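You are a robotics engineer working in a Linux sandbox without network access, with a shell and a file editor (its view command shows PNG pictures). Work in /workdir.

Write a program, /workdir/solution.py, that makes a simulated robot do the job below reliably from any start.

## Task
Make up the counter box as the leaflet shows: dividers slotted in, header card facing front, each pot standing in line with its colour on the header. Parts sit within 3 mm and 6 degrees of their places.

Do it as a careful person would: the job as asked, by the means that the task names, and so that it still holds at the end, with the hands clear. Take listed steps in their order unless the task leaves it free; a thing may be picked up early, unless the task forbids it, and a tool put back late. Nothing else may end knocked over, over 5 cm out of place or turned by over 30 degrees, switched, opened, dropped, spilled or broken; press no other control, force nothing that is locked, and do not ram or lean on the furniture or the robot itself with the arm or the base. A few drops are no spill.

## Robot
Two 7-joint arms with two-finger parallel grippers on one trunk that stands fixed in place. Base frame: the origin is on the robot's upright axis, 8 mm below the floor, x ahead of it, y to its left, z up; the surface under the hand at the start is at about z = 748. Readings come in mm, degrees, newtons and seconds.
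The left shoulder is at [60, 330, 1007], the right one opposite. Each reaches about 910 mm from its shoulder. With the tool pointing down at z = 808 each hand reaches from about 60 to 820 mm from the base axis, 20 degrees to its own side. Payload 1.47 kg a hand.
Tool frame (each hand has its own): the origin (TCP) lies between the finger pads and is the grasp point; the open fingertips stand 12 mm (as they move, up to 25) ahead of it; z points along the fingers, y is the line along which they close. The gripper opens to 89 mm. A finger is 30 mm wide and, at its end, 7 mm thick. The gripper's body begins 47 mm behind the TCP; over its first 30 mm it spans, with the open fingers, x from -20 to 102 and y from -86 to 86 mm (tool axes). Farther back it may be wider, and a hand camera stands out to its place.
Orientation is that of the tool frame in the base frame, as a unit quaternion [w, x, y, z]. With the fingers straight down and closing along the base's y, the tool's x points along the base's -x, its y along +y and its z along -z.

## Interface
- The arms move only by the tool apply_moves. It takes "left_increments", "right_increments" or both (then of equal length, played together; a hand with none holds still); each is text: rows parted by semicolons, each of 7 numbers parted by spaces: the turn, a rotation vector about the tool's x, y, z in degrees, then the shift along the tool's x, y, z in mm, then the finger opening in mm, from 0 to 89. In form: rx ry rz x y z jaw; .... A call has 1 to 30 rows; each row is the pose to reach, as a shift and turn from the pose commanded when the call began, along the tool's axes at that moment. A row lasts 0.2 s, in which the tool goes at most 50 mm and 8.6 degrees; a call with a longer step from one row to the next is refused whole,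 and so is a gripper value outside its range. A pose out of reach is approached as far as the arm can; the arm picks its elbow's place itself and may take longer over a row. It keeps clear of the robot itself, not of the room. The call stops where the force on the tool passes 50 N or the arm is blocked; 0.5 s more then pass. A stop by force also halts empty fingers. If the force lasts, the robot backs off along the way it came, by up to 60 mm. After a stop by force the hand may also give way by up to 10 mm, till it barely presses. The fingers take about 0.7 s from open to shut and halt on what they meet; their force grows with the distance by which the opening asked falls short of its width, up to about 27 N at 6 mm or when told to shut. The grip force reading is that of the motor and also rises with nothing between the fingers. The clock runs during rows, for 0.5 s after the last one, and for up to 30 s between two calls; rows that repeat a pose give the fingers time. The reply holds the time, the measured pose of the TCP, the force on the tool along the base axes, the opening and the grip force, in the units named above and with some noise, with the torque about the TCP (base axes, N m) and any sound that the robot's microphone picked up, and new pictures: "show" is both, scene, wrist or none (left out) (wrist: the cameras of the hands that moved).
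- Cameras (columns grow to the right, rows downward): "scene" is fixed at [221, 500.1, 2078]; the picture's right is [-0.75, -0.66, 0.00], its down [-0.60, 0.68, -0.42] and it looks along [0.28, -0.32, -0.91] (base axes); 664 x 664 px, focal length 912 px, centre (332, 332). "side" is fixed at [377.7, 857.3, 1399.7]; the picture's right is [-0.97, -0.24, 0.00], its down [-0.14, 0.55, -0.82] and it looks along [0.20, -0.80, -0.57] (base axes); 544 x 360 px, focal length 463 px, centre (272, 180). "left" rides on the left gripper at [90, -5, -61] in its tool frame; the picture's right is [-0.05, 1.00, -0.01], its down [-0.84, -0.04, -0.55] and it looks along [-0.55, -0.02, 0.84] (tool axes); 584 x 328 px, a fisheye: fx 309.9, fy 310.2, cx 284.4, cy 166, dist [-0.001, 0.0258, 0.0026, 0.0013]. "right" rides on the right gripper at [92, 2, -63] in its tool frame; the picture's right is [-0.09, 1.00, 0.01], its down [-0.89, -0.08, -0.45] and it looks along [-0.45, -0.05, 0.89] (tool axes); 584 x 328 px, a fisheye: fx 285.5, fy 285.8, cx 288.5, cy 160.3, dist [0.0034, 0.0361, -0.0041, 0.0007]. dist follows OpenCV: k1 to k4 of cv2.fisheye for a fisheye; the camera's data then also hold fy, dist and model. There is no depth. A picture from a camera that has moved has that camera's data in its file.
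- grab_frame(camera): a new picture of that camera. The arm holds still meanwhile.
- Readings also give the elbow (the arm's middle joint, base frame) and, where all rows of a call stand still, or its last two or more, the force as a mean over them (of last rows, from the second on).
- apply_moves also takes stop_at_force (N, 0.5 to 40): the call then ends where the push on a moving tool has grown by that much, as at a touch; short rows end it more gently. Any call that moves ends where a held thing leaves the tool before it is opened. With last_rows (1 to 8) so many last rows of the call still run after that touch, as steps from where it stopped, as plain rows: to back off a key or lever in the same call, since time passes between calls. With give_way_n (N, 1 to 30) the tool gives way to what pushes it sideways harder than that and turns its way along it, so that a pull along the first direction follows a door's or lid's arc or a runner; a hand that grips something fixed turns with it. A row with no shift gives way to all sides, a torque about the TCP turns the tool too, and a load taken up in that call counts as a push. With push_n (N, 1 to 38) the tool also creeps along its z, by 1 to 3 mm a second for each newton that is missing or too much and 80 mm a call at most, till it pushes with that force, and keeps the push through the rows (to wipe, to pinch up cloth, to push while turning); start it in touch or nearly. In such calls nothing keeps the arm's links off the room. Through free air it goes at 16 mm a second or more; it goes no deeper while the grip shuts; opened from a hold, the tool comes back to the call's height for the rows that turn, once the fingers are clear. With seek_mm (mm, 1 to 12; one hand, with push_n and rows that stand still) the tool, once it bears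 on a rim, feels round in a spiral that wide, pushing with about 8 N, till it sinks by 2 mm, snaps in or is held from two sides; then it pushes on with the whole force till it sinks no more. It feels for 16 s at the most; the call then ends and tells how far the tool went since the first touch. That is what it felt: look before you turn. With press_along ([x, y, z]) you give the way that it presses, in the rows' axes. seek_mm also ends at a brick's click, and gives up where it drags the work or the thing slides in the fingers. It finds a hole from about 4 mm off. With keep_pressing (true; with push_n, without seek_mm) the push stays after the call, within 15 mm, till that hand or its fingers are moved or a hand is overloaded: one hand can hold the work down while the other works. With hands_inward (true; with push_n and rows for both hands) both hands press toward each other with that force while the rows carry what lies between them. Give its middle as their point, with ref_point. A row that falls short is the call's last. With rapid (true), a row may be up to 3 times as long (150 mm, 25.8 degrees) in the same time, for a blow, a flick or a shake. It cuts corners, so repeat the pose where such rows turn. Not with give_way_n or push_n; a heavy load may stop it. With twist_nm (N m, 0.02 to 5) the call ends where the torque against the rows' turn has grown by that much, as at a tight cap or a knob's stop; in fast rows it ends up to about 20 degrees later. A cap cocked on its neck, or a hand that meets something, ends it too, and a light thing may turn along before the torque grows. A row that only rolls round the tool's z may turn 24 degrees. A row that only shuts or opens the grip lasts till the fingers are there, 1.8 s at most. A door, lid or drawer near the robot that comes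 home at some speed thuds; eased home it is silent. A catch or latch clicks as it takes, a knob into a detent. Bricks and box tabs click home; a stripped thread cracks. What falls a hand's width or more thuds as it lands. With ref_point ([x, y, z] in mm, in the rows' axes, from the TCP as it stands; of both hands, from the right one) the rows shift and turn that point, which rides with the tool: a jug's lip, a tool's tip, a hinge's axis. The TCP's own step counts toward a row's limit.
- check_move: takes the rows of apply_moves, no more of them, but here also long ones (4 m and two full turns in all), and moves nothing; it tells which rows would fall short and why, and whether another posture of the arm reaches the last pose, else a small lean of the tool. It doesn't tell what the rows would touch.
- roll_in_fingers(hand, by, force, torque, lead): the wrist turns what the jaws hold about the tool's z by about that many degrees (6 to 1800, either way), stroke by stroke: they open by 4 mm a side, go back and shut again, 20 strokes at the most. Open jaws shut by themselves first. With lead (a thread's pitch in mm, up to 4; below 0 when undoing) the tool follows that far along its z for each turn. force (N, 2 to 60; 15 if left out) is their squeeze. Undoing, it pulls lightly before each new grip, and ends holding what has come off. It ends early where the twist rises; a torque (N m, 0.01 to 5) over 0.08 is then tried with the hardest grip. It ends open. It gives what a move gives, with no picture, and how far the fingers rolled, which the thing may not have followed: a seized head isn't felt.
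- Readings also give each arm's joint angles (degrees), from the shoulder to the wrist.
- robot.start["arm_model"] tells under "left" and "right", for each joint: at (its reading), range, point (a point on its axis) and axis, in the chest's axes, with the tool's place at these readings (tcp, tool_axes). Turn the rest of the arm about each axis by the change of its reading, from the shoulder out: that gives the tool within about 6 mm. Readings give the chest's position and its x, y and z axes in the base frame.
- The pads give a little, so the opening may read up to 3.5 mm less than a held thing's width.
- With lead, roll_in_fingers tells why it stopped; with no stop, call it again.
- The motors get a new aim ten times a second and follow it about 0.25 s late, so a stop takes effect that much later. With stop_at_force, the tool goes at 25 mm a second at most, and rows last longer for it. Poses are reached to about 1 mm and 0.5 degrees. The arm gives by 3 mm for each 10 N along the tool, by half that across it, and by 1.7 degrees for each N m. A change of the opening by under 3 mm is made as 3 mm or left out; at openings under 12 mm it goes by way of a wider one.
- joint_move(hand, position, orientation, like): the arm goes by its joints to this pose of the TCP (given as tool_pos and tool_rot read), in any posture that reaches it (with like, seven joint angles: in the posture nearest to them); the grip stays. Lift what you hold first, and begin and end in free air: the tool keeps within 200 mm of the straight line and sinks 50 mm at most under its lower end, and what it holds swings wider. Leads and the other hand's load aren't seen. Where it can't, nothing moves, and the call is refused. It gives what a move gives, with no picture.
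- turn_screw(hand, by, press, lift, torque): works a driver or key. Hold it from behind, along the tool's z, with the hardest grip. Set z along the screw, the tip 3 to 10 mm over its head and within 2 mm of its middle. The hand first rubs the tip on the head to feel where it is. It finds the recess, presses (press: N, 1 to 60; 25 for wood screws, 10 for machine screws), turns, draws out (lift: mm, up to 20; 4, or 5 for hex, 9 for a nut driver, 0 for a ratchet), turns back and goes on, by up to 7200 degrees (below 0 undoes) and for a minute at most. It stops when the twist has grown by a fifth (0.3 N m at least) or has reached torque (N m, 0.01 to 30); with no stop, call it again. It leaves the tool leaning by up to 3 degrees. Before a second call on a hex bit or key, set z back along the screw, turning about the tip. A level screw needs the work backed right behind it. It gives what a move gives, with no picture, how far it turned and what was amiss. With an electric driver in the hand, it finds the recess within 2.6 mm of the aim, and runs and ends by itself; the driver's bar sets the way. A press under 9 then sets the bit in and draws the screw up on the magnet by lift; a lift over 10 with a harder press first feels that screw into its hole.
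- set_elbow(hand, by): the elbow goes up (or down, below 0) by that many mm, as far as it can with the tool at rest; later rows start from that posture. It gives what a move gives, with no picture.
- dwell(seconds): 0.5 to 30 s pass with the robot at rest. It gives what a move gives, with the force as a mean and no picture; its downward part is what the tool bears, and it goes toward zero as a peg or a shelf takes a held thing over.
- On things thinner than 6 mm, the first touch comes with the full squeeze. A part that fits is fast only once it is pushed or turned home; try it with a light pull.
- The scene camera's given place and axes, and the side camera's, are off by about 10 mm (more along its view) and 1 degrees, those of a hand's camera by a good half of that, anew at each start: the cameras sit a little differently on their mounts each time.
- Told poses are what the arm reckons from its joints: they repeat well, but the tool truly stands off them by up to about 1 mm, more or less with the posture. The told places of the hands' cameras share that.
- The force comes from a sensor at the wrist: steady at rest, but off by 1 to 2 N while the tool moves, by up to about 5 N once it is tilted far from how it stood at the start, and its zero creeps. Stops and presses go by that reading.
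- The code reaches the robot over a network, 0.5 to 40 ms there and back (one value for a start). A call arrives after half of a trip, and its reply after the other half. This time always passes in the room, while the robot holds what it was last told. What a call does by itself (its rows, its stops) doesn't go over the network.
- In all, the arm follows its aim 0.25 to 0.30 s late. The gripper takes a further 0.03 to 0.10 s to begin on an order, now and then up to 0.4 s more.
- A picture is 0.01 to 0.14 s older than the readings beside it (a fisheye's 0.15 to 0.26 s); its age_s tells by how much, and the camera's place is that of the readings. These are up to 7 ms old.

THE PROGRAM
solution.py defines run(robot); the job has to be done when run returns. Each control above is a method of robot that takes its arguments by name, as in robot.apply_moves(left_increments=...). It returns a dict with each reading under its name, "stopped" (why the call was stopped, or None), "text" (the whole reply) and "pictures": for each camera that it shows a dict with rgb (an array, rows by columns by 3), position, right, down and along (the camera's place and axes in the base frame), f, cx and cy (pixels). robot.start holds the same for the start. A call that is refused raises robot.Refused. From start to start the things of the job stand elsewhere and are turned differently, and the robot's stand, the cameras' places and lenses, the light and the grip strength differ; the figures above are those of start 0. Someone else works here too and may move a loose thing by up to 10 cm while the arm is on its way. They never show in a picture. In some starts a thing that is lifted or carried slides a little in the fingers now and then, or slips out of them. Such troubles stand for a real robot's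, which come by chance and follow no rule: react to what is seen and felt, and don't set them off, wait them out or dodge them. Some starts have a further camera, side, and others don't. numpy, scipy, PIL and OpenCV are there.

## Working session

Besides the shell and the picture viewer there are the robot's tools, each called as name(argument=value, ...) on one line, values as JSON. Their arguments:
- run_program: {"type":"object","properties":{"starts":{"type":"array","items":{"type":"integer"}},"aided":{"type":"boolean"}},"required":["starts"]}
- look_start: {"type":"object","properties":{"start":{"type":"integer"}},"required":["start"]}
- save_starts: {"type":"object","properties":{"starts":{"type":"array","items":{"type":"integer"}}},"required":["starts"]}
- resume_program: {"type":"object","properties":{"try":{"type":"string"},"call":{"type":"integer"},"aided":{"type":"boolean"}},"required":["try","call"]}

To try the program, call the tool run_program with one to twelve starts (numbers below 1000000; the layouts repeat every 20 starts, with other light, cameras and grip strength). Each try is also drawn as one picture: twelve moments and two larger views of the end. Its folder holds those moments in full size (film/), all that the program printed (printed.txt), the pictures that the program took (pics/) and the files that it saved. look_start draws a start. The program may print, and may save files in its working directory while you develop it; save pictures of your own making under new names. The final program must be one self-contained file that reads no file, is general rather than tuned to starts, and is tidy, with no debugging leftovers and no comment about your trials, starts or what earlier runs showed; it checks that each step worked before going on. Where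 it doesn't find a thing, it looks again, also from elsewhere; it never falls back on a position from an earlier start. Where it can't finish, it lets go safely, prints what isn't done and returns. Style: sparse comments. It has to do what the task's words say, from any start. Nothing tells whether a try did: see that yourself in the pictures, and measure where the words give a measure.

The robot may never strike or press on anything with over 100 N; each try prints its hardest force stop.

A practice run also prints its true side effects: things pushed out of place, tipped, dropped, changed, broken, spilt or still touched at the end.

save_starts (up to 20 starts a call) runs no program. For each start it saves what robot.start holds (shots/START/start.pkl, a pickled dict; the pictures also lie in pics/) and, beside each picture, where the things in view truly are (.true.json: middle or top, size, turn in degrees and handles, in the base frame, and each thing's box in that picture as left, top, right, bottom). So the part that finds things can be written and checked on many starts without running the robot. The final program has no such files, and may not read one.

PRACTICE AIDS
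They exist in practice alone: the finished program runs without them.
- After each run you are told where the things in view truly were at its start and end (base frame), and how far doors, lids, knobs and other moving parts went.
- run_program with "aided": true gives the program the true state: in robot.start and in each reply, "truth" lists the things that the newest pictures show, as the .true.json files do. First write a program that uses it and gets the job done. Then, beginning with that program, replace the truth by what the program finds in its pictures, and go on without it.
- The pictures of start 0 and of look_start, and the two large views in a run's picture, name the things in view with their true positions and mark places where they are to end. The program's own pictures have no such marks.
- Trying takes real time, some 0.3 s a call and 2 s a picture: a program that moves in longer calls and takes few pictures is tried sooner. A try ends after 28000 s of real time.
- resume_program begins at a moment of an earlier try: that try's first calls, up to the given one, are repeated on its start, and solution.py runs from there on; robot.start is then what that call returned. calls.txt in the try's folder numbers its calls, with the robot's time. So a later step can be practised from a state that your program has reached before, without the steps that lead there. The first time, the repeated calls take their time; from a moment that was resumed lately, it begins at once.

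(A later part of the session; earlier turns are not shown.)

```bash
cd /workdir && cat src/p8_cards.py
```

```text
# ---------------------------------------------------------------- dividers and header

class Rack:
    """The cards of one kind: finds them in their rack and draws them out."""

    def __init__(self, bench, kind):
        self.bench, self.kind = bench, kind
        self.base = Thing("rack", None, rack_bars(kind))
        self.waiting = {slot: Thing(kind.name, None, [kind.block], kind) for slot in kind.slots}
        self.fresh, self.misses = False, 0

    @property
    def parts(self):
        return [self.base, *self.waiting.values()]

    def others(self):
        return [thing for thing in (self.bench.box, *self.bench.things) if thing not in self.parts]

    def stand(self, pose):
        if self.base.pose is None:
            self.bench.things += self.parts
        self.base.pose = pose
        for slot, card in self.waiting.items():
            card.pose = pose.nudged(slot * EY)

    def find(self, views):
        """Searches the whole table, or round the place where the rack last stood."""
        last = self.base.pose
        if last:
            yaws, area = last.yaw + np.arange(-45, 46, 3), around(last.p, 130)
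        else:
            yaws, area = np.arange(30, 151, 3) if self.kind is HEADER else np.arange(0, 180, 3), self.bench.area
        pose = find_rack(views, self.kind, list(self.waiting), yaws, self.bench.table(), area, self.others())
        if pose:
            self.stand(pose)
        return pose is not None

    def adjust(self, views):
        """Follows a rack that has been nudged."""
        edges, blocks = rack_model(self.kind, self.waiting)
        pose, sharpness = edge_search(views, self.base.pose, edges, blocks, (12, 12, 0, 0, 0, 6), self.others())
        if sharpness > 0.35:
            self.stand(pose)

    def sight(self, arm):
        """A fresh look at the rack from some way off, and from elsewhere if need be."""
        target, views = self.base.pose(self.kind.height / 2 * EZ), []
        for turned, distance in ((0, 300), (-30, 360), (30, 360)):
            views.append(self.bench.view_from(arm, target, 0.4 * arm.bearing(target) + turned, 28, distance))
            if self.find(views):
                return
        raise Trouble(f"the {self.kind.name} was not found in its rack")

    def next_card(self):
        return min(self.waiting.items(), key=lambda item: np.linalg.norm(item[1].pose.p - self.bench.box.pose.p))

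    def take(self, seat):
        bench, (slot, card) = self.bench, self.next_card()
        self.misses += 1
        arm = plan_card(bench, card, seat).arm
        if not self.fresh:
            bench.park(bench.other(arm))
            self.sight(arm)
        self.fresh = False
        grip = plan_card(bench, card, seat)
        arm = grip.arm
        if not bench.other(arm).aside:
            bench.park(bench.other(arm))
        bench.reach_out(arm, grip.poses(card.pose)[0], grip.jaw)
        view = bench.look(arm)
        edges, blocks = rack_model(self.kind, self.waiting)
        level = self.base.pose.shifted((bench.table(arm) + RACK_FLOOR - self.base.pose.p[2]) * EZ)
        spans = (7 if self.kind is SHORT else 0, 6, 0, 0, 0, 3)
        pose, sharpness = edge_search([view], level, edges, blocks, spans, self.others())
        print('      hover',round(sharpness,2),(level.inv()@pose).p,round((level.inv()@pose).yaw,1))  #DEV
        if sharpness < 0.3:
            raise Trouble(f"the {self.kind.name} is not where it was")
        self.stand(pose)
        ready, round_it, held, drawn = grip.poses(card.pose)
        arm.move(ready.towards(round_it, 0.4))
        if arm.feel(round_it, 6, 5) > 3:
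            arm.move(ready)
            raise Trouble(f"the fingers met something at the {self.kind.name}")
        if grip.tip:
            arm.move(held, step=5, angle=2.5, rest=1)
        if not arm.grip(card, grip.tool, 3):
            arm.set_jaw(grip.jaw)
            arm.move(drawn)
            raise Trouble(f"the fingers missed the {self.kind.name}")
        self.misses = 0
        arm.move(drawn, step=5)
        say(arm,'   drawn')  #DEV
        del self.waiting[slot]
        self.fresh = True


class Fitting:
    """Brings one card into one seat, from its rack or from wherever it has fallen."""

    def __init__(self, bench, racks, pots, kind, seat):
        self.bench, self.racks, self.pots, self.kind, self.seat = bench, racks, pots, kind, seat
        self.card, self.known_hold, self.missed = None, False, []

    @property
    def holder(self):
        return next((arm for arm in self.bench.arms if self.card and arm.load is self.card), None)

    def run(self):
        rack = self.racks[self.kind]
        if self.card is None or self.card in rack.waiting.values():
            slot, self.card = rack.next_card()
            if rack.misses < 2:
                rack.take(self.seat)
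                self.known_hold = True
            else:
                del rack.waiting[slot]
                rack.misses = 0
        if not self.holder and self.recover():
            return
        for _ in range(6):
            if self.known_hold and self.way_in():
                return self.slot_in(self.holder)
            self.regrip(self.holder)
        raise Trouble(f"no hand has the {self.kind.name} by its top edge")

    def way_in(self):
        arm = self.holder
        return plan_seat(self.bench, arm, self.card, self.seat, arm.hold.inv(), HALF_IN)[1]

    def post(self, arm, goal):
        """Puts the idle hand where it sees the box and the card above it, clear of the card's way there."""
        bench, helper, target = self.bench, self.bench.other(arm), self.bench.box.pose(45 * EZ)
        way = [arm.aim, *bench.route(arm, goal, (arm.aim.p[2], goal.p[2]))[::-3]]
        passing = [replace(thing, pose=pose @ hold)
                   for pose in way for thing, hold in ((arm.hand, Pose()), (arm.load, arm.hold))]
        liked = 110 if self.kind is SHORT else 135
        options = []
        for distance, tilt, yaw in itertools.product((290, 340, 390, 440), (68, 60), range(95, 146, 10)):
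            pose = helper.eye_pose(target, bench.box.pose.yaw + helper.side * yaw, -tilt, distance)
            there = helper.aim.gap(pose)[0] < 3
            options.append((distance / 50 + abs(yaw - liked) / 15 - tilt / 10 - 2.5 * there, there, pose))
        for _, there, pose in sorted(options, key=lambda option: option[0]):
            points = pose(hand_points(OPEN))
            if (helper.slack(pose) > 15 and clearance(points, bench.obstacles()) > 20
                    and clearance(points, passing, 70) > 55):
                if not there:
                    bench.relocate(helper, pose, OPEN)
                helper.aside = "watching"
                return
        raise Trouble("the idle hand has no place to watch from")

    def watch(self, arm, box):
        """A picture from the idle hand, the step from the frame of `arm` to its own, and what may hide the card."""
        view = self.bench.look(self.bench.other(arm))
        across = self.bench.box_in(view) @ box.inv()
        others = self.bench.obstacles(self.card, *(rack.base for rack in self.racks.values()))
        return view, across, [replace(thing, pose=across @ thing.pose) for thing in (arm.hand, *others)]

    def measure(self, arm, box):
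        """Takes note of how the card has slid in the fingers; tells whether it was seen."""
        view, across, others = self.watch(arm, box)
        match, guess = CardMatch([view], self.kind, others), across @ self.card.pose
        pose, likeness = match.in_fingers(guess, arm.pinch, 1)
        if likeness < LIKE_CARD:
            pose, likeness = match.in_fingers(guess, arm.pinch, 2.5)
        if likeness > LIKE_CARD / 2 and (self.kind is not SHORT or max(pose.gap(guess)) > 2):
            arm.hold = (across @ arm.pose).inv() @ pose
        return likeness > LIKE_CARD / 2

    def slot_in(self, arm):
        bench, card, box, seat = self.bench, self.card, arm.box, self.way_in()
        for x, y in ((0, 0), (-1.2, 0), (0, 1.2), (0, -1.2), (1.5, 0), (-2.5, 0), (0, 2.4), (0, -2.4)):
            def tool(height):
                return box.nudged((x - (self.kind is SHORT), y, height)) @ seat @ arm.hold.inv()

            self.post(arm, tool(DEPTH + HOVER))
            bench.travel(arm, tool(DEPTH + HOVER))
            card.pose, self.known_hold = arm.pose @ arm.hold, False
            box = bench.box_in(bench.look(arm))
            if not self.measure(arm, box) and (x or y) or not self.way_in():
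                raise Trouble(f"the {card.name} has slid too far in the fingers")
            arm.move(tool(DEPTH + 5), step=12, angle=3)
            arm.settle(tool(DEPTH + 5))
            arm.feel_along((tool(DEPTH - 8), 5, 2), (tool(5), 9, 5), (tool(-4), 9, 2))
            height = (box.inv() @ arm.pose @ arm.hold).p[2] + DEPTH
            say(arm,f'   inserted 0 {height:.1f}')  #DEV
            if height < 4 or height < HALF_IN and bench.crowding([tool(0)], 3, card) == np.inf:
                break
            arm.move(tool(DEPTH + HOVER), step=10)
        else:
            raise Trouble(f"the {card.name} would not go into its slot")
        arm.set_jaw(14)
        card.pose, arm.load = box @ seat, None
        arm.move(arm.within_reach(arm.aim.shifted(60 * EZ)), step=15, rest=2)
        view, across, others = self.watch(arm, box)
        home = across @ card.pose
        pose, sharpness = edge_search([view], home, card_edges(self.kind, 4), card.blocks, (0, 0, 6, 0, 3, 0), others)
        off = home.inv() @ pose
        print('      seated',round(sharpness,2),off.p,round(off.tilt,1))  #DEV
        if max(height, off.p[2] + abs(off.R[2, 0]) * self.kind.length / 3) > 2.5 or sharpness < 0.25:
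            self.press_home()

    def press_home(self):
        """Presses on the card's top edge with shut fingers, and feels that it is down."""
        bench, kind = self.bench, self.kind
        for x in (0,) if kind is SHORT else (-PITCH, PITCH):
            tools = [(arm, arm.box @ self.seat @ pinch_tool(x, 0, side, lean).shifted(kind.height * EZ), lean)
                     for arm in bench.arms for side in (0, 180) for lean in range(0, 41, 5)]
            _, (arm, tool) = cheapest([(min(arm.strain(tool), 99) + lean / 15 + 3 * bool(arm.aside), (arm, tool))
                                       for arm, tool, lean in tools], lambda _: 0)
            if not bench.other(arm).aside:
                bench.park(bench.other(arm))
            bench.reach_out(arm, tool.shifted((HALF_IN + 8) * EZ), 0)
            arm.feel_along((tool.shifted(4 * EZ), 14, 4), (tool.shifted(-6 * EZ), 10, 2))
            height = arm.pose.p[2] - tool.p[2]
            say(arm,f'   pressed {height:.1f}')  #DEV
            arm.move(tool.shifted(50 * EZ), step=15)
            if height > 3.5:
                raise Trouble(f"the {kind.name} does not go right down")

    def locate(self):
        """Finds the loose card in pictures from both hands; gives the pictures."""
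        bench, card, views = self.bench, self.card, []
        for distance, least in ((200 + self.kind.length / 3, LIKE_CARD), (360, LIKE_CARD / 7)):
            target = np.r_[card.pose(self.kind.middle)[:2], bench.table() + 25]
            arms = [arm for arm in bench.arms if arm.side * target[1] > -CROSS_REACH]
            for arm in sorted(arms, key=lambda arm: bool(arm.aside)):
                views += bench.views_round(arm, target, distance)
            if len(arms) == 1:
                views += bench.views_round(arms[0], target, distance, slantwise=True)
            for rack in self.racks.values():
                rack.adjust(views[::2])
            pose = CardMatch(views, self.kind, bench.obstacles(card)).search(card.pose, bench.table(), least)
            if pose:
                card.pose = pose
                print('   rescue: card at',pose(self.kind.middle).round(),round(pose.yaw),round(pose.tilt))  #DEV
                return views
        raise Trouble(f"the {card.name} was not found again")

    def lay_flat(self, table):
        """A card that is seen all but flat on the table lies flat on it."""
        pose, middle = self.card.pose, self.kind.middle
        if pose(corners(self.kind.block))[:, 2].max() < table + 7.5:
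            R = turn(np.degrees(np.cross(pose.R[:, 1], EZ)) * np.sign(pose.R[2, 1])) @ pose.R
            self.card.pose = Pose(np.r_[pose(middle)[:2], table + 1.5], R).nudged(-middle)

    def recover(self):
        """Picks the loose card up; tells whether it has turned out to sit in its seat instead."""
        bench, card = self.bench, self.card
        self.known_hold = self.racks[self.kind].fresh = False
        for attempt in range(4):
            views = self.locate()
            seats = [bench.box.pose @ self.seat @ flip for flip in self.kind.flips]
            if any(np.all(np.array(card.pose.gap(seat)) < (6, 4)) for seat in seats):
                self.press_home()
                card.pose = seats[0]
                return True
            self.lay_flat(bench.table())
            cost, plan = plan_pickup(bench, card, card.pose, self.missed)
            print('   pickup cost',cost)  #DEV
            if cost + len(self.missed) > EASY_GRIP + 3 * attempt and self.drag():
                continue
            if plan:
                print('   rescue plan',plan[0].name,'tips',plan[1](24*EZ).round(),'z',(card.pose@plan[1]).R[:,2],plan[2:])  #DEV
                self.pick_up(views, *plan)
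                return False
            if not self.push() and not self.pots.make_room(card):
                raise Trouble(f"no hand can get at the {card.name}")
        raise Trouble(f"the {card.name} cannot be picked up where it lies")

    def pick_up(self, views, arm, tool, skew, jaw, width):
        bench, card = self.bench, self.card
        bench.park(bench.other(arm))
        bench.relocate(arm, (card.pose @ tool).nudged(-45 * EZ), jaw)
        views = [view for view in views if view.arm is arm] + [bench.look(arm)] * 2
        was=card.pose  #DEV
        card.pose, _ = CardMatch(views, self.kind, bench.obstacles(card)).polish(card.pose, np.repeat([1, 0], 3))
        self.lay_flat(bench.table(arm))
        print('      hover',card.pose.p-was.p)  #DEV
        self.missed.append(tool)
        bench.grasp(arm, card, tool, width, abs(skew) / 3)
        say(arm,'   gripped')  #DEV
        arm.square_up()
        low = arm.aim
        for _ in range(5):                    # a card that is gripped askew comes into line as it rises
            before = arm.gap
            arm.feel(arm.within_reach(arm.aim.shifted(45 * EZ)), 15, 5)
            say(arm,'   lifted')  #DEV
            if not width + 1 < arm.gap < before - 0.8:
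                break
        if arm.gap > width + 2.5:
            arm.feel(low, 5, 3)
            arm.release(card.pose, jaw)
            raise Trouble(f"the fingers had more than the {card.name}")
        self.missed.clear()

    def drag(self):
        """Slides a card that lies on the table out into the open, under the fingertips; False if there is no way."""
        bench, card = self.bench, self.card
        plan = card.pose(corners(self.kind.block))[:, 2].max() < bench.table() + 12 and plan_drag(bench, card)
        if not plan:
            return False
        arm, tool, way = plan
        print('   rescue drag',arm.name,tool.p,tool.R[:,2],way[-1],len(way))  #DEV
        bench.park(bench.other(arm))
        bench.relocate(arm, tool.shifted(40 * EZ), 0)
        arm.feel_along((tool.shifted(6 * EZ), 6, 5), (tool.shifted(-6 * EZ), 4, 1.5))
        start = arm.aim
        arm.move(*(start.shifted(shift - 2 * EZ) for shift in way), step=5)
        say(arm,'   dragged')  #DEV
        card.pose = card.pose.shifted(way[-1])
        arm.move(arm.within_reach(arm.aim.shifted(50 * EZ)), step=15)
        return True

    def push(self):
        """Pushes the card to where the fingers can get round it; False if there is no way."""
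        plan = plan_push(self.bench, self.card)
        if plan is None:
            return False
        arm, tool, shift = plan
        print('   rescue push',arm.name,tool.p,shift)  #DEV
        self.bench.park(self.bench.other(arm))
        self.bench.relocate(arm, tool.shifted(40 * EZ), 0)
        if arm.feel(tool, 4, 3):
            arm.move(arm.pose.shifted(1.2 * EZ))
        start = arm.aim
        arm.feel(start.shifted(shift + POKE_GAP * unit(shift)), 8, 5)
        say(arm,'   pushed')  #DEV
        self.card.pose = self.card.pose.shifted(shift)
        arm.move(arm.aim.towards(start, 0.2), arm.within_reach(arm.aim.shifted(50 * EZ)), step=15)
        return True

    def inspect(self, giver):
        """The pose of the held card as the other hand sees it, from three sides."""
        bench, card, eye = self.bench, self.card, self.bench.other(giver)
        card.pose = giver.pose @ giver.hold
        middle, points = card.pose(self.kind.middle), card.pose(face_rows(self.kind)[:, :3])
        options, views = [], []
        for yaw, tilt, farther in itertools.product(range(-120, 121, 20), range(-70, 31, 20), (0, 50)):
            pose = eye.eye_pose(middle, yaw, tilt, 170 + self.kind.length / 3 + farther)
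            camera = pose @ eye.lens
            options.append((in_air(eye, pose) + 5 * (1 - abs(camera.R[:, 2] @ card.pose.R[:, 1])) + farther / 40
                            + 8 * hidden_from(camera.p, points, [giver.hand]).mean(), pose))

        def crowding(pose):
            if any((pose @ eye.lens).R[:, 2] @ view.camera.R[:, 2] > 0.85 for view in views):
                return np.inf
            near = clearance(pose(hand_points(OPEN)), [giver.hand, *bench.obstacles()], 40) < 35
            if near or not wrists_apart(eye, pose, giver.pose):
                return np.inf
            return 0.0 if eye.reaches(bench.way(eye, pose, OPEN) + [bench.wing(eye)]) else np.inf

        for _ in range(3):
            _, pose = cheapest(options, crowding)
            if pose:
                eye.aside = False
                bench.travel(eye, pose, OPEN)
                views.append(bench.look(eye))
        if len(views) < 2:
            raise Trouble(f"the other hand cannot get a look at the {card.name}")
        match = CardMatch(views, self.kind, [giver.hand, *bench.obstacles(card)])
        pose, likeness = match.in_fingers(card.pose, giver.pinch, 2.5, (3, 3, 2, 4 + giver.width / 5, 1.5, 3))
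        if likeness < LIKE_CARD / 2:
            raise Trouble(f"the {card.name} is not seen in the hand")
        card.pose = match.right_way_round(pose, card.pose)
        giver.hold = giver.pose.inv() @ card.pose
        giver.square_up()

    def regrip(self, giver):
        """Shows the card to the other hand, which takes it by the top edge unless it is already held there."""
        bench, card, taker = self.bench, self.card, self.bench.other(giver)
        bench.park(taker)
        bench.travel(giver, plan_show(bench, giver, [] if self.way_in() else top_grips(bench, giver, self.seat)))
        say(giver,'   showing')  #DEV
        self.inspect(giver)
        self.known_hold = True
        tool = not self.way_in() and plan_taking(taker, giver.pose, card.pose, top_grips(bench, giver, self.seat))[1]
        if tool:
            ready = (card.pose @ tool).nudged(-40 * EZ)
            if not taker.reaches(bench.way(taker, ready, 24) + [card.pose @ tool]):
                print('   rescue: taker withdraws first')  #DEV
                bench.withdraw(taker)
            bench.travel(taker, ready, 24)
            bench.grasp(taker, card, tool, 3, 2)
            say(taker,'   taken over')  #DEV
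            giver.release(card.pose, giver.width + 16, 60)
        arm = self.holder
        bench.withdraw(bench.other(arm))
        if self.way_in():
            bench.travel(arm, arm.box.nudged((DEPTH + HOVER) * EZ) @ self.way_in() @ arm.hold.inv())
```

```bash
cd /workdir && grep -n -B6 -A8 "call 422" runs/035_start300/out.txt | cut -c1-260; echo ------; sed -n '/call 346/,$p' runs/035_start309/out.txt | grep -v "lock \|pic " | cut -c1-200 | head -120
```

```text
211-   pic 79 views_round r call 397 t 535.9 [19, -13, -8, 158, -26, 7, 28]
212-   pic 80 views_round r call 401 t 542.1 [29, 14, -51, 139, 77, 71, -146]
213-      match purple 3 [(-1186, -0.29), (1846, 0.86)] [ 517. -212.  766.] 87
214-   rescue plan purple pot [ 517. -212.  766.] axis [-0.96 -0.26  0.05] left 2.9 slant 60 jaw 58 tips [ 8.  0. 26.] z [ 0.44  0.12 -0.89] rest 0.7
215-   pic 81 rescue l call 407 t 554.1 [72, 51, -20, 73, -13, 50, -96]
216-   lowered -1.4 l t 577.3 F [0.0, 0.0, -0.4] gap 37.3 slack 275 [126, 81, -61, 125, 67, 1, 32] stopped in row 8 (left hand): the force on the tool changed by as much
217:   ## call 422 apply_moves 579.2  {'left hand out of reach, approached as far as the arm can': "row 1 (row 1: the arm would meet the robot's body; short by 7.0 mm and 0.0 degrees)"}
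218-  pot left purple pot [ -26.5 -106. ]
219-   pic 82 take l call 426 t 585.8 [47, 19, -2, 114, -9, 39, 48]
220-   TRUE new purple bolt pot [472. -55. 777.] yaw 60.0 tilt 0 [748.0, 806.0] in box [-130. -149.  -20.]
221-      hover [ 1.59 -0.47 -0.  ]
222-   pic 83 put l call 432 t 593.1 [46, 32, -11, 86, -4, 60, 80]
223-      in hand [-0.39 -0.47 -1.01]
224-      lock left (71, array([ 0.21, -0.64, -0.58]), array([-0.15, -0.2 , -0.08]))
225-   lowered -0.1 l t 602.0 F [0.1, -0.4, 0.0] gap 37.3 slack 107 [45, 37, -10, 89, -4, 51, 81] stopped in row 6 (left hand): the force on the tool changed by as much
------
   ## call 346 apply_moves 469.5 stopped in row 9 (left hand): the held thing left the tool; the commanded pose is now the measured one {}
TROUBLE the purple pot slipped out of the fingers
   TRUE new purple bolt pot [641.  28. 830.] yaw -170.0 tilt 87 [807.0, 854.0] in box [23. 60. 34.]
      rack header card 0.96 0.59
      match red 4 [(3671, 0.67), (3138, 0.68)] [644.  82. 783.] 0
      match red 4 [(3825, 0.87), (4151, 0.94)] [588.  74. 786.] 14
      match red 4 [(3344, 0.8), (3421, 0.82)] [645.  83. 782.] 2
      match red 1 [(-355, -0.31)] [583.  95. 777.] 0
      match red 4 [(0, 0.0), (1037, 0.64)] [ 898. -114.  824.] 95
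      match gold 4 [(3973, 0.92), (4149, 0.94)] [591.  15. 789.] 6
      match gold 4 [(3972, 0.92), (2873, 0.64)] [591.  16. 783.] 0
      match gold 4 [(0, 0.0), (561, 0.51)] [ 900. -148.  812.] 46
      match gold 4 [(3735, 0.84), (1652, 0.37)] [591.  16. 783.] 0
      match gold 3 [(196, 0.27), (-315, -0.68)] [ 888. -295.  777.] 0
      match purple 4 [(-866, -0.16), (2430, 0.87)] [641.  30. 831.] 87
      upturned [ 843. -359.  806.] 0.15
      upturned [ 841. -327.  806.] 0.12
      upturned [ 839. -287.  806.] 0.13
      upturned [ 833. -107.  806.] 0.18
      upturned [ 611. -456.  806.] 0.14
      upturned [ 612. -510.  806.] 0.12
      upturned [ 841. -239.  806.] 0.15
      upturned [ 822. -141.  806.] 0.12
      upturned [ 758. -433.  806.] 0.11
      rack header card 0.89 0.56
      match red 4 [(3671, 0.67), (3138, 0.68)] [644.  82. 783.] 0
      match red 4 [(3825, 0.87), (4151, 0.94)] [588.  74. 786.] 14
      match red 4 [(3344, 0.8), (3421, 0.82)] [645.  83. 782.] 2
      match red 2 [(85, 0.06), (0, 0.0)] [587.  84. 777.] 0
      match red 4 [(0, 0.0), (772, 0.57)] [ 900. -117.  828.] 107
      match gold 4 [(3973, 0.92), (4149, 0.94)] [591.  15. 789.] 6
      match gold 4 [(3972, 0.92), (2873, 0.64)] [591.  16. 783.] 0
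      match gold 4 [(0, 0.0), (845, 0.54)] [ 895. -156.  812.] 49
      match gold 4 [(581, 0.67), (606, 0.61)] [ 902. -296.  806.] 15
      match gold 4 [(3735, 0.84), (1652, 0.37)] [591.  16. 783.] 0
      match purple 4 [(3752, 0.92), (3961, 0.95)] [ 656. -139.  786.] 8
      match purple 4 [(-314, -0.07), (2433, 0.88)] [641.  30. 832.] 88
      upturned [ 845. -362.  806.] 0.15
      upturned [ 613. -512.  806.] 0.11
      upturned [ 843. -299.  806.] 0.17
      upturned [ 835. -108.  806.] 0.14
      upturned [ 682. -513.  806.] 0.09
      upturned [ 844. -333.  806.] 0.16
      upturned [ 850. -245.  806.] 0.12
      upturned [ 610. -455.  806.] 0.12
      upturned [ 828. -141.  806.] 0.06
      rack header card 0.91 0.56
      match red 4 [(3674, 0.67), (3202, 0.72)] [645.  82. 783.] 0
      match red 4 [(4077, 0.93), (4174, 0.96)] [587.  71. 784.] 6
      match red 4 [(3350, 0.8), (3451, 0.84)] [646.  85. 783.] 7
      match red 4 [(0, 0.0), (1103, 0.75)] [ 898. -134.  821.] 62
      match red 4 [(183, 0.12), (-22, -0.11)] [584.  75. 777.] 0
      match gold 4 [(3982, 0.92), (4200, 0.94)] [591.  17. 790.] 3
      match gold 4 [(3982, 0.92), (2743, 0.6)] [592.  17. 783.] 0
      match gold 4 [(0, 0.0), (708, 0.53)] [ 897. -157.  815.] 52
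      match gold 4 [(3771, 0.85), (1558, 0.35)] [591.  15. 783.] 0
      match purple 4 [(3740, 0.92), (3947, 0.94)] [ 658. -141.  787.] 15
      match purple 4 [(-314, -0.07), (2433, 0.88)] [641.  30. 832.] 88
      upturned [ 844. -333.  806.] 0.16
      upturned [ 845. -362.  806.] 0.15
      upturned [ 843. -299.  806.] 0.17
      upturned [ 842. -113.  806.] 0.15
      upturned [ 838. -144.  806.] 0.12
      upturned [ 849. -252.  806.] 0.15
      upturned [ 613. -512.  806.] 0.1
      match purple 3 [(-819, -0.2), (1714, 0.87)] [641.  30. 832.] 86
   rescue plan purple pot [641.  30. 832.] axis [ 0.15 -0.99  0.07] right 2.4 slant 60 jaw 58 tips [ 8.  0. 26.] z [-0.05  0.44 -0.9 ] rest 0.7
   lowered -0.4 r t 665.5 F [0.6, 0.0, 0.1] gap 37.2 slack 266 [55, 30, 1, 122, -106, 49, 149] stopped in row 6 (right hand): the force on the tool changed by as muc
  pot right purple pot [ -26.5 -106. ]
   TRUE new purple bolt pot [485.  58. 776.] yaw -80.0 tilt 0 [747.0, 805.0] in box [-131.  100.  -20.]
      hover [-0.61 -0.44 -0.  ]
      in hand [-0.2  -0.6  -1.73]
   lowered -0.9 r t 690.1 F [0.1, -0.1, 0.3] gap 37.2 slack 188 [16, 23, 0, 112, 8, 35, -36] stopped in row 7 (right hand): the force on the tool changed by as muc
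      placed purple pot [-0.06 -0.03  0.  ]
TROUBLE not all pots are in the box
      rack header card 0.95 0.59
      placed red pot [-0.84  0.35  0.  ] [-0.67  0.35 -0.  ]
      placed red pot [2.24 6.42 0.  ] [2.05 6.89 0.  ] [ 1.96  6.82 -0.  ]
      placed gold pot [ 0.33 -1.23  0.  ] [-0.2   0.56  0.  ] [-0.5  -0.49  0.  ]
      placed gold pot [-1.68 -5.96  0.  ] [-1.1 -5.3  0. ] [-1.77 -5.48  0.  ]
      placed green pot [ 0.14 -1.45  0.  ] [-0.15 -1.08  0.  ] [-0.05 -0.92  0.  ]
      placed green pot [-0.83  0.28  0.  ] [-0.56  0.33  0.  ] [-0.43  0.17  0.  ]
      placed blue pot [-0.25 -0.77  0.  ] [-0.95 -1.31  0.  ] [-0.09  0.12  0.  ]
      placed blue pot [-0.14  0.14  0.  ] [ 0.51 -0.3   0.  ] [0.58 0.57 0.  ]
      placed purple pot [0.28 0.16 0.  ] [-0.64 -0.64  0.  ] [0.04 0.95 0.  ]
      placed purple pot [-0.05  0.33 -0.  ] [ 0.14 -0.55  0.  ] [ 0.65 -0.03  0.  ]
  pot right red pot [ 26.5 106. ]
      hover [-0.21  0.16  0.  ]
      in hand [ 0.58 -0.83 -1.16]
   lowered -0.5 r t 787.2 F [0.5, 0.0, 0.2] gap 37.2 slack 60 [59, 53, -32, 72, 18, 50, 41] stopped in row 7 (right hand): the force on the tool changed by as muc
      placed red pot [ 0.49 -0.54  0.  ]
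  pot right gold pot [26.5 53. ]
      hover [-0.37 -0.5   0.  ]
      in hand None
   lowered 0.0 r t 813.6 F [0.2, -0.5, 0.5] gap 36.4 slack 152 [66, 42, -36, 102, 16, 17, 25] stopped in row 6 (right hand): the force on the tool changed by as muc
      placed gold pot
TROUBLE the gold pot is not seen standing in its cell
      rack header card 0.95 0.59
      placed red pot [-0.71  0.38  0.  ] [-0.62  0.41 -0.  ]
      placed red pot [ 0.98 -0.23  0.  ] [0.91 0.11 0.  ] [ 0.69 -0.   -0.  ]
      placed gold pot [-0.35  0.21  0.  ] [0.51 0.99 0.  ] [-0.12  0.39  0.  ]
      placed gold pot [ 0.19 -1.48  0.  ] [0.   0.49 0.  ] [-0.5  -0.51  0.  ]
      placed green pot [ 0.06 -1.64  0.  ] [ 0.09 -0.73  0.  ] [-0.08 -1.09  0.  ]
      placed green pot [-0.62 -0.52  0.  ] [-0.28 -0.6   0.  ] [-0.26 -0.42  0.  ]
      placed blue pot [-0.32 -0.8   0.  ] [-1.   -1.28  0.  ] [-0.21  0.02  0.  ]
      placed blue pot [-0.22  0.06  0.  ] [ 0.68 -0.38  0.  ] [0.61 0.47 0.  ]
      placed purple pot [0.09 0.17 0.  ] [-0.67 -0.55  0.  ] [0.12 0.75 0.  ]
      placed purple pot [-0.14  0.25 -0.  ] [ 0.11 -0.75  0.  ] [ 0.63 -0.04  0.  ]
   plan header card left 3.3 off 0.0 lean -30.0 tip 0 0 [12, 20, 20, 16]
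      rack header card 0.98 0.58
   plan header card left 3.4 off 0.0 lean -30.0 tip 0 0 [12, 19, 19, 15]
      hover 0.32 [ 0.   -2.12  0.  ] 0.1
   drawn l t 911.0 F [0.6, -0.2, 0.2] gap 2.7 slack 13 [-7, 59, 23, 46, 9, 69, -78] 
      measure 1 0.31 [ 1.6   0.   -0.49] [-0.   -0.23  0.  ]
   inserted 0 0.3 l t 928.1 F [-0.4, 0.5, 5.5] gap 3.2 slack 63 [4, 47, 27, 73, 9, 49, -70] 
      seated 0.62 [-0.    0.   -0.75] 0.0
      placed red pot [-0.67  0.33  0.  ] [-0.47  0.12 -0.  ]
      placed red pot [1.05 0.11 0.  ] [0.8  0.01 0.  ] [ 0.71  0.02 -0.  ]
      placed gold pot [-0.23  0.24  0.  ] [-0.56  1.27  0.  ] [-0.18  0.25  0.  ]
      placed gold pot [ 0.16 -1.52  0.  ] [-0.6   0.47  0.  ] [-0.52 -0.48  0.  ]
```

```bash
cd /workdir && cat src/p5_find.py
```

```text
# ---------------------------------------------------------------- cards

def strips(x, y):
    """Points of the strips x[0] <= |x| <= x[1], y[0] <= |y| <= y[1]."""
    return np.vstack([lattice(x, y, step=2.5) * signs for signs in itertools.product((-1, 1), repeat=2)])


def rack_layers(kind, slots):
    """What a rack with cards in these slots looks like, by height over the cards' lower edge."""
    x, y = kind.rack
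    end = kind.length / 2
    cards = np.vstack([patch(end - 3, 0) + [0, slot] for slot in slots])
    beyond = np.vstack([strips((end + 6, end + 16), (0, 0)) + [0, slot] for slot in slots])
    if kind is HEADER:
        patches = np.vstack([patch(21, 0) + [k * PITCH, 0] for k in range(-2, 3)])
        return [(VIVID, 60, patches, 0.3), (VIVID, 83, patches, 0.3), (DARK, 22, cards, 0.2), (DARK, 48, cards, 0.2),
                (DARK, 35, beyond, -0.2), (VIVID, 48, cards, -0.2), (VIVID, 95, cards, -0.2)]
    return [(BROWN, 12, patch(x - 2, y - 2), 0.4), (BROWN, 20, cards, 0.3), (BROWN, 34, cards, 0.3),
            (BROWN, 20, beyond, -0.3), (BROWN, 12, strips((0, x), (y + 12, y + 22)), -0.3),
            (BROWN, 12, strips((x + 14, x + 26), (y, y + 12)), -0.2)]


def card_edges(kind, step=6.0):
    edges = [block_edges(kind.block, step)]
    for x, side, face in itertools.product(kind.notches, (-1.8, 1.8), (-1.5, 1.5)):
        edges.append(segment(*((x + side, face, z) for z in kind.notched), step))
    for x in (-kind.length / 2, kind.length / 2):
        edges += [segment((x, -0.8, kind.height), (x, 0.8, kind.height), 0.5)]
    if kind is HEADER:
        for k in range(-2, 3):
            x = (k * PITCH - PATCH_WIDTH / 2, k * PITCH + PATCH_WIDTH / 2)
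            edges += [segment((u, 1.5, PATCH_LOW + 4), (u, 1.5, PATCH_HIGH - 4), step) for u in x]
            edges += [segment((x[0] + 4, 1.5, z), (x[1] - 4, 1.5, z), 2 * step) for z in (PATCH_LOW, PATCH_HIGH)]
    return np.vstack(edges)


def rack_model(kind, slots):
    edges = [block_edges(b, 12) for b in ([rack_block(kind)] if slots else rack_bars(kind))]
    edges += [card_edges(kind, 12) + slot * np.eye(6)[1] for slot in slots]
    return np.vstack(edges), [rack_block(kind)] + [kind.block + slot * EY for slot in slots]


def find_rack(views, kind, slots, yaws, table, area, others):
    """The pose of a rack with its cards, or None."""
    pose, likeness = top_search([view.without(others) for view in views], rack_layers(kind, slots),
                                yaws, table + RACK_FLOOR, area)
    if likeness < 0.45:
        return None
    edges, blocks = rack_model(kind, slots)
    views = sorted(views, key=lambda view: -len(visible_edges(view, pose, edges, blocks, others))
                   / np.linalg.norm(view.camera.p - pose.p))[:3]
    pose, sharpness = edge_search(views, pose, edges, blocks, (10, 8, 0, 0, 0, 5), others)
    print('      rack',kind.name,round(likeness,2),round(sharpness,2))  #DEV
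    return pose if sharpness > 0.3 else None


def read_header(views, pose, others):
    """The colours of the header's patches, from left to right as the robot sees them."""
    votes = np.zeros((5, len(HUES)))
    for view, k in itertools.product(views, range(5)):
        points = pose(lattice((-20, 20), (1.5, 1.5), (PATCH_LOW + 3, PATCH_HIGH - 3), step=5) + (2 - k) * PITCH * EX)
        uv = view.project(points)
        uv = uv[view.clear(uv) & ~hidden(view, points, others)]
        if len(uv) and pose.inv()(view.camera.p)[1] > 60:
            votes[k] += [view.sample(view.feature(painted, colour), uv).sum() for colour in HUES]
    return [list(HUES)[k] for k in linear_sum_assignment(-votes)[1]]


def face_rows(kind):
    """Rows of point, direction, length and paint along the borders on a card; their inside lies along y x direction."""
    def frame(x, z, step, paint):
        ring = [(x[0], 0, z[0]), (x[0], 0, z[1]), (x[1], 0, z[1]), (x[1], 0, z[0])]
        return [(a, b, step / (1 + (a[0] == b[0])), paint) for a, b in zip(ring, ring[1:] + ring[:1])]

    sides = frame((-kind.length / 2, kind.length / 2), (0, kind.height), kind.length / 14, 0)
    for x in kind.notches:
        sides += frame((x + 1.8, x - 1.8), kind.notched, 12, 0)[::2]
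    for x in PITCH * np.arange(-2, 3) if kind is HEADER else ():
        sides += frame((x - PATCH_WIDTH / 2, x + PATCH_WIDTH / 2), (PATCH_LOW, PATCH_HIGH), 30, 1)
    return np.array([(*row, np.linalg.norm(np.subtract(a, b)) / len(segment(a, b, step)), paint)
                     for a, b, step, paint in sides for row in segment(a, b, step)])


LIKE_CARD = 0.07


class CardMatch:
    """Scores poses of a card by how well the face that each camera sees stands out as an even patch of board."""

    def __init__(self, views, kind, others):
        self.views, self.kind, self.others, self.rows = views, kind, others, face_rows(kind)
        self.maps = [np.dstack([view.feature(brown), view.feature(dark), view.feature(vivid), depth_map(view, others)])
                     for view in views]
        self.fresh = [unexplained(view, others, maps[..., 3].copy()) for view, maps in zip(views, self.maps)]

    def sums(self, p, R, width):
        """The evidence for each pose, and the length of outline that shows."""
        along, length, on_patch = carried(0 * p, R, self.rows[:, 3:6]), self.rows[:, 6], self.rows[:, 7] > 0
        inward = np.cross(R[:, None, :, 1], along)
        agreed, shown = np.zeros((2, len(p)))
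        for view, maps, fresh in zip(self.views, self.maps, self.fresh):
            facing = np.sum(unit(view.camera.p - p - R @ self.kind.middle) * R[..., 1], -1)[:, None]
            printed = (facing > 0) & (self.kind is HEADER)
            points = carried(p + 1.5 * np.sign(facing) * R[..., 1], R, self.rows[:, :3])
            uv, deep = view.project(points), view.project(points + 9 * inward)
            normal = unit(view.project(points + along) - uv)[..., ::-1] * [-width, width]
            normal *= np.sign(np.sum(normal * (deep - uv), -1, keepdims=True))
            tones = [view.sample(view.feature(tone, width), at)
                     for at in (uv - normal, uv + normal, (uv + deep) / 2, deep)]
            edge, *within = (1 - 1 / (1 + 5 * np.linalg.norm(a - b, axis=-1)) for a, b in zip(tones, tones[1:]))
            seen = (view.sample(maps, uv + 1.5 * normal) + view.sample(maps, deep)) / 2
            coloured = np.where(on_patch, seen[..., 2], np.where(printed, seen[..., 1:3].max(-1), seen[..., 0]))
            evidence = coloured * (edge * view.sample(fresh, uv) + 0.2 - 0.7 * np.maximum(*within)) - 0.25
            in_sight = np.linalg.norm(view.camera.p - points, axis=-1) < view.sample(maps, uv)[..., 3] + 1
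            weight = length * in_sight * (printed | ~on_patch) * ramp(np.abs(facing), 0.15, 0.45)
            agreed += np.sum(weight * evidence, 1)
            shown += weight.sum(1)
        sunk = self.sunk(carried(p, R, self.rows[~on_patch, :3]))
        return agreed - len(self.views) * sunk @ length[~on_patch], shown

    def sunk(self, points):
        """One for points that lie deep in something solid; the box has its slots."""
        total = np.zeros(points.shape[:-1])
        for thing in self.others:
            if thing.name in ("table", "box", "rack", "backdrop"):
                local = thing.pose.inv()(points)
                depth = np.max([np.minimum(local - b[0], b[1] - local).min(-1) for b in thing.blocks], axis=0)
                if thing.blocks is BOX:
                    depth *= np.abs(local[..., [0, 0, 1, 1, 1, 1]] - (0, CHANNEL, *LONG.notches)).min(-1) > 2.5
                total += ramp(depth, 1.5, 4) * (1 if thing.blocks is BOX else 0.5)
        return total

    def likeness(self, pose):
        agreed, shown = self.sums(pose.p[None], pose.R[None], 1.0)
        return 2 * agreed[0] / (shown[0] + 2 * (self.kind.length + self.kind.height) * len(self.views))

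    def best(self, seeds, spans, pivot, width):
        """The best pose near the seeds, its mean evidence, and how sharp its edges are."""
        spans = np.array(spans, float)
        pose, _ = climb(lambda p, R: self.sums(p, R, width)[0], seeds, spans, pivot)
        pose, _ = climb(lambda p, R: self.sums(p, R, 1.0)[0], [pose] * 3, spans / 3, pivot)
        polished, sharpness = self.polish(pose, spans > 0)
        return polished, self.likeness(pose), sharpness

    def polish(self, pose, free):
        kind, edges = self.kind, card_edges(self.kind, self.kind.length / 28)
        seen = [(view, visible_edges(view, pose, edges, [kind.block], self.others)) for view in self.views]

        def sharpness(p, R):
            return sum((edge_strength(view, carried(p, R, rows[:, :3]), carried(0 * p, R, rows[:, 3:]), 1.0).sum(1)
                        for view, rows in seen if len(rows)), np.zeros(len(p)))

        spans = free * np.array([0.7, 0.7, 0.7, 1.5, 80 / kind.length, 80 / kind.length])
        pose, total = climb(sharpness, [pose], spans, kind.middle)
        return pose, total / max(1, sum(len(rows) for _, rows in seen))

    def in_fingers(self, guess, pinch, scale, spans=(3, 0, 2, 0, 1.5, 0)):
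        """The pose of a card that may have slid in its own plane, and its mean evidence."""
        seeds = [guess.nudged(pinch + (x, 0, z), angle * EY).nudged(-pinch) for x, z, angle in itertools.product(
            *(lattice((-span * scale, span * scale), step=step)[:, 0] for span, step in ((7, 7), (8, 4), (9, 3))))]
        p, R = np.array([seed.p for seed in seeds]), np.array([seed.R for seed in seeds])
        pose, likeness, _ = self.best([seeds[k] for k in np.argsort(-self.sums(p, R, 2.5)[0])[:80]], spans, pinch, 1.5)
        d=guess.inv()@pose; print('      measure',scale,round(likeness,2),d(pinch)-pinch,rotvec(d.R))  #DEV
        return pose, likeness

    def strokes(self, view, maps, fresh, near):
        """The longest straight borders of board in a picture that no known thing accounts for, as pairs of pixels."""
        image = np.clip(100 * view.feature(tone, 1.0) - 300, 0, 255)
        found = [cv2.createLineSegmentDetector().detect(np.uint8(image[..., k]))[0] for k in (0, 2)]
        ends = np.vstack([np.zeros((1, 2, 2))] + [lines.reshape(-1, 2, 2) for lines in found if lines is not None])
        run = ends[:, 1:] - ends[:, :1]
        uv, normal = ends[:, :1] + np.linspace(0.1, 0.9, 9)[:, None] * run, unit(run)[..., ::-1] * [-3, 3]
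        shades = 2 if self.kind is HEADER else 1
        board = np.maximum(*(view.sample(maps, uv + s * normal)[..., :shades].max(-1) for s in (-1, 1)))
        miss = np.linalg.norm(np.cross(view.rays(uv), near - view.camera.p), axis=-1)
        worth = np.mean(board * view.sample(fresh, uv) * view.clear(uv) * (miss < self.kind.length / 2 + 130), 1)
        order = np.argsort(-worth ** 2 * np.linalg.norm(run[:, 0], axis=1))[:20]
        return ends[order[worth[order] > 0.15]]

    def lines(self, near, table):
        """Strokes lifted to the heights at which the other pictures show them too, the best first."""
        heights, steps, lines = table + lattice((0, 132), (0, 132), step=3), np.linspace(0.05, 0.95, 7)[:, None], []
        for view, maps, fresh in zip(self.views, self.maps, self.fresh):
            for stroke in self.strokes(view, maps, fresh, near):
                a, b = (view.on_level(stroke[k], heights[:, k:k + 1]) for k in (0, 1))
                length = np.linalg.norm(b - a, axis=1)
                fits = (18 < length) & (length < self.kind.length + 6) & (np.abs(b - a)[:, 2] < 0.8 * length)
                if fits.any():
                    a, b, length = a[fits, None], b[fits, None], length[fits]
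                    points = a + steps * (b - a)
                    support = sum((edge_strength(other, points, unit(b - a), 1.5)
                                   * other.sample(marks * other.free, other.project(points))).mean(1)
                                  for other, marks in zip(self.views, self.fresh) if other is not view)
                    k = support.argmax()
                    lines.append((support[k] * length[k] ** 0.3, a[k, 0], b[k, 0]))
        kept = []
        for _, a, b in sorted(lines, key=lambda line: -line[0]):
            new = all(np.linalg.norm(np.cross([a - c, b - c], unit(d - c)), axis=1).max() > 4 for c, d in kept)
            close = np.linalg.norm(((a + b) / 2 - near)[:2]) < self.kind.length / 2 + 160
            if new and close and clearance([(a + b) / 2], self.others) > -3:
                kept.append((a, b))
        return kept[:36]

    def right_way_round(self, pose, before):
        """Notches and print tell how the card lies; where they do not, it has turned as little as may be."""
        middle = self.kind.middle
        ways = [pose.nudged(middle, 180 * axis).nudged(-middle) for axis in (0 * EX, EX, EY, EZ)]
        agreed, _ = self.sums(np.array([way.p for way in ways]), np.array([way.R for way in ways]), 1.0)
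        print('      ways',agreed.round(1))  #DEV
        turned = np.array([way.gap(before)[1] - 90 * way.R[:, 0] @ before.R[:, 0] for way in ways])
        return ways[np.argmax(agreed - turned / 200)]

    def hinged(self, edge, shifts, count):
        """The best poses that have a long edge on the x axis of `edge`, shifted by one of `shifts`."""
        turns = edge.R @ turn(np.arange(0, 360, 10)[:, None] * EX)
        p, R = np.repeat(edge(shifts), len(turns), axis=0), np.tile(turns, (len(shifts), 1, 1))
        if self.kind is HEADER:
            p = np.r_[p, p, p + HEADER.height * R[..., 2], p + HEADER.height * R[..., 2]]
            R = np.concatenate([R @ turn(180 * axis) for axis in (0 * EZ, EZ, EX, EY)])
        return [Pose(p[k], R[k]) for k in np.argsort(-self.sums(p, R, 2.5)[0])[:count]]

    def doubt(self, pose, before):
        """A fallen card rests on something, and not far from where it fell."""
        kind = self.kind
        far = np.linalg.norm((pose(kind.middle) - before(kind.middle))[:2]) - kind.height - kind.length / 10
        return 0.2 * ramp(far, 70, 270) + 0.05 * ramp(clearance(pose(skin([kind.block], 8)), self.others), 3, 10)

    def leads(self, before, table):
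        """Groups of poses to start from: right below where the card fell, then along the lines that show."""
        kind = self.kind
        below = [flat_pose(*before.p[:2], table + z, before.yaw) for z in (1, RACK_FLOOR, RACK_HEIGHT, RIM)]
        yield [pose for edge in below for pose in self.hinged(edge, np.arange(-24, 25, 4)[:, None] * EY, 4)]
        lines = self.lines(before(kind.middle), table)
        for first in range(0, len(lines), 3):
            seeds = []
            for a, b in lines[first:first + 3]:
                x, y = unit(b - a), unit(np.cross(EZ, b - a))
                spare = max(0.0, kind.length - np.linalg.norm(b - a)) / 2
                seeds += self.hinged(Pose((a + b) / 2, np.column_stack([x, y, np.cross(x, y)])),
                                     lattice((-spare, spare), step=6 + kind.length / 25) * EX, 3)
            yield seeds

    def search(self, before, table, least):
        """Looks for a card that has fallen from the pose `before`; None if it does not show."""
        kind, found, most = self.kind, None, least
        spans = (5, 2, 2, 5, 300 / kind.length, 300 / kind.length)
        for count, seeds in enumerate(self.leads(before, table)):
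            pose, likeness, sharpness = self.best(seeds, spans, kind.middle, 2.0)
            worth = (3 * likeness + self.likeness(pose)) / 4 + min(sharpness - 0.45, 0.1) / 5 - self.doubt(pose, before)
            print('      card',kind.name,pose(kind.middle).round(),round(pose.tilt),round(likeness,2),round(worth,2))  #DEV
            if worth > most and likeness > 0:
                found, most = pose, worth
            if most > 0.21 - count / 100:
                break
        return found and self.right_way_round(found, before)


def unexplained(view, things, depth):
    """Nearly zero along the edges that these things show in the picture, one elsewhere."""
    marks = np.ones_like(depth)
    for thing in things:
        if thing.blocks is not POT and thing.name not in ("table", "plate", "hand", "backdrop"):
            blocks = thing.blocks + LINER_SEAMS * (thing.blocks is BOX)
            points = thing.pose(np.vstack([block_edges(b, 1.0) for b in blocks])[:, :3])
            uv = view.project(points)
            shows = view.inside(uv) & (np.linalg.norm(points - view.camera.p, axis=1) < view.sample(depth, uv) + 4)
            marks[tuple(np.rint(uv[shows]).astype(int).T[::-1])] = 0.2
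    return cv2.erode(marks, np.ones((5, 5)))


# ---------------------------------------------------------------- pots

def circle(count):
    angles = np.linspace(0, 2 * np.pi, count, endpoint=False)
    return np.column_stack([np.cos(angles), np.sin(angles), np.zeros(count)])


def pot_edges(view, pose):
    """The borders of lid and stripe that face the camera, each running with the colour on its right."""
    eye, out = pose.inv()(view.camera.p), circle(40)
    rows = []
    for radius, z, side, least in ((18.45, 57.2, -1, 0), (18.45, 46.3, 1, 0),
                                   (17.8, 36.5, -1, 0.3), (17.8, 30.7, 1, 0.3)):
        points = radius * out + z * EZ
        keep = np.sum(unit(eye - points) * out, 1) > least
        if not rows and eye[2] > z:
            keep, side = ~keep, 1
        rows.append(np.hstack([points, side * np.cross(out, EZ)])[keep])
    return np.vstack(rows)


def fit_pot(view, guess, colour, spans, others=()):
    """Lays lid and stripe on the picture, shifted by up to `spans`; None if no pot is there."""
    feature = (tint, colour)
    start, _ = edge_search([view], guess, pot_edges(view, guess), [], (*spans, 0, 0, 0), others, feature, 0.6)
    rows = visible_edges(view, start, pot_edges(view, start), [], others)
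    if len(rows) < 12:
        return None
    found, normals, ok = trace(view, view.feature(*feature), start(rows[:, :3]), rows[:, 3:] @ start.R.T, None, 3)

    def misfit(shift):
        return np.sum((view.project(guess(rows[ok, :3] + shift)) - found[ok]) * normals[ok], 1)

    limit = np.array(spans) + 0.01
    shift = least_squares(lambda x: np.r_[misfit(x), x / limit], np.clip(guess.inv()(start.p), -limit, limit),
                          bounds=(-limit, limit), loss="cauchy").x
    lid = guess(np.vstack([r * circle(12) for r in (7, 15)]) + shift + POT_HEIGHT * EZ)
    uv = view.project(lid)
    uv = uv[view.clear(uv) & ~hidden(view, lid, others)]
    filled = len(uv) > 6 and np.mean((view.sample(hue_off(view, HUES[colour]), uv) < 20)
                                     & (view.sample(view.sat, uv) > 0.2)) > 0.6
    return guess.nudged(shift) if filled and (np.abs(misfit(shift)) < 2).sum() > max(9, len(rows) / 2) else None


def pot_skin():
    """Rows of point, outward normal times area, and whether the pot is painted there."""
    rows = []
    for z, count, height, paint in ((55, 14, 5.5, 1), (49, 13, 5.5, 1), (41.5, 12, 9, 0), (33.6, 17, 6, 1),
                                    (22, 8, 7, 0), (6, 9, 7, 0)):
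        rows += [(*(18.2 * out + z * EZ), *(out * height * 114 / count), paint) for out in circle(count)]
    for z, radius, count, area in ((57.5, 5, 4, 45), (57.5, 11, 9, 40), (57.5, 16, 14, 36), (0, 12, 8, -70)):
        rows += [(*(radius * out + z * EZ), *(area * EZ), z > 0) for out in circle(count)]
    return np.array(rows)


POT_SKIN = pot_skin()
ALL_WAYS = [turn(137.5 * k * EZ) @ turn(np.degrees(np.arccos(c)) * EY) for k, c in enumerate(np.linspace(1, -1, 90))]


def discs(views, feature, heights, surround, least, table, area):
    """Where the views agree on a pot-sized blob of this feature, the likeliest first."""
    disc = np.vstack([r * circle(3 * r)[:, :2] for r in (4, 9, 13, 16)])
    ring = np.vstack([r * circle(2 * r)[:, :2] for r in (23, 26)])
    peaks = []
    for z in heights:
        places, (scores,) = top_scores(views, [(feature, z, disc, 1.0), (feature, z, ring, surround)], [0], table, area)
        while scores.max() > least:
            place = places[np.unravel_index(scores.argmax(), scores.shape)]
            peaks.append((scores.max(), *place, table + z))
            scores[np.linalg.norm(places - place, axis=-1) < 34] = 0
    peaks.sort(reverse=True)
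    return [np.array([x, y, z]) for _, x, y, z in peaks if np.hypot(*([x, abs(y)] - SHOULDER)) < REACH][:14]


def lid_places(views, colour, table, area):
    yield from discs(views, (painted, colour), [POT_HEIGHT + 3], -0.7, 0.4, table, area)
    yield from discs(views, (painted, colour), [25, 45, 75, 95, 120], -0.7, 0.12, table, area)


def match_pot(views, colour, standing, seeds, others):
    """The pose in which a pot explains the pictures best, and how well; `standing` wins a close call."""
    stacks = []
    for view in views:
        depth = depth_map(view, others)
        paint = np.maximum(view.feature(painted, colour), view.feature(brown) * (depth > 2000) * (colour == "gold"))
        stacks.append(np.dstack([2 * paint - 1, view.feature(pale) - 1, depth]))
    is_painted = POT_SKIN[:, 6] > 0

    def sums(p, R):
        points, normals = carried(p, R, POT_SKIN[:, :3]), carried(0 * p, R, POT_SKIN[:, 3:6])
        agreed, shown = np.zeros((2, len(p)))
        for view, stack in zip(views, stacks):
            seen, sight = view.sample(stack, view.project(points)), view.camera.p - points
            far = np.linalg.norm(sight, axis=-1)
            area = np.maximum(np.sum(normals * sight, -1), 0) / far * (far < seen[..., 2] + 3)
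            agreed += np.sum(area * np.where(is_painted, seen[..., 0], seen[..., 1]), 1)
            shown += area @ is_painted
        return agreed, shown

    fits = []
    for starts, spans, liking in (([standing] if standing else [], (4, 4, 0, 0, 0, 0), 1.2),
                                  (seeds, (6, 6, 6, 12, 12, 0), 1)):
        if starts:
            pose, score = climb(lambda p, R: sums(p, R)[0], starts, spans, 48 * EZ)
            has_room = clearance(pose([25 * EZ]), others) > POT_RADIUS - 5
            fits.append((score * liking ** has_room, score / (sums(pose.p[None], pose.R[None])[1][0] + 150), pose))
            if has_room and fits[-1][1] > 0.75:
                break
    _, likeness, pose = max(fits, key=lambda fit: fit[0])
    print('      match',colour,len(views),[(round(f[0]),round(float(f[1]),2)) for f in fits],pose(29*EZ).round(),round(np.degrees(np.arccos(pose.R[2,2])))) if len(fits)>1 or likeness<.75 else None  #DEV
    return pose, likeness


def best_views(views, point, others, count=4):
    seeing = [view for view in views
              if view.clear(view.project(point + 12 * circle(4))).all() and not hidden(view, point[None], others)[0]]
    return sorted(seeing, key=lambda view: np.linalg.norm(view.camera.p - point))[:count]


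def ground(box, point):
    """The point on the table, or on the floor of the box, below `point`."""
    inside = np.all(np.abs(box.inv()(point)[:2]) < LINER_IN)
    return np.r_[point[:2], box.p[2] - (DEPTH if inside else RIM)]


def find_pots(views, colour, box, area, others):
    """The two pots of one colour, standing or not, as far as they are seen."""
    found, spent, table = {}, [], box.p[2] - RIM
    masked = [view.without([thing for thing in others if thing.kind is HEADER]) for view in views]
    for lid in lid_places(masked, colour, table, area):
        near, known = best_views(views, lid, others), [*others, *found]
        if near and clearance(lid[None], known + spent) > 3:
            seeds = [Pose(lid - R @ (48 * EZ), R) for R in ALL_WAYS] if len(near) > 1 else []
            pose, likeness = match_pot(near, colour, Pose(ground(box, lid)), seeds, known)
            core = pose([15 * EZ, 43 * EZ])
            if likeness > 0.5 and min(clearance(core, known), core[:, 2].min() - table) > 6:
                found[Thing(f"{colour} pot", pose, POT, colour)] = likeness
            else:
                spent.append(Thing("no pot", Pose(lid), [block(*[(-20, 20)] * 3)]))
        if sum(likeness > 0.72 for likeness in found.values()) == 2:
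            break
    return sorted(found, key=found.get)[-2:]


def fit_upturned(views, top, box, others):
    """The pose of a pot that stands on its lid with its pale bottom near `top`; None if there is none."""
    pose = Pose(ground(box, top) + POT_HEIGHT * EZ, turn(180 * EX))
    near, out = best_views(views, pose.p, others), circle(30)
    if len(near) < 2 or clearance(pose([20 * EZ]), others) < 10:
        return None
    pose, sharpness = edge_search(near, pose, np.hstack([17.6 * out, np.cross(EZ, out)]), [], (9, 9, 0, 0, 0, 0),
                                  others, (whiteness,), 0.6)
    print('      upturned',pose.p.round(),round(sharpness,2))  #DEV
    return pose if sharpness > 0.31 else None
```

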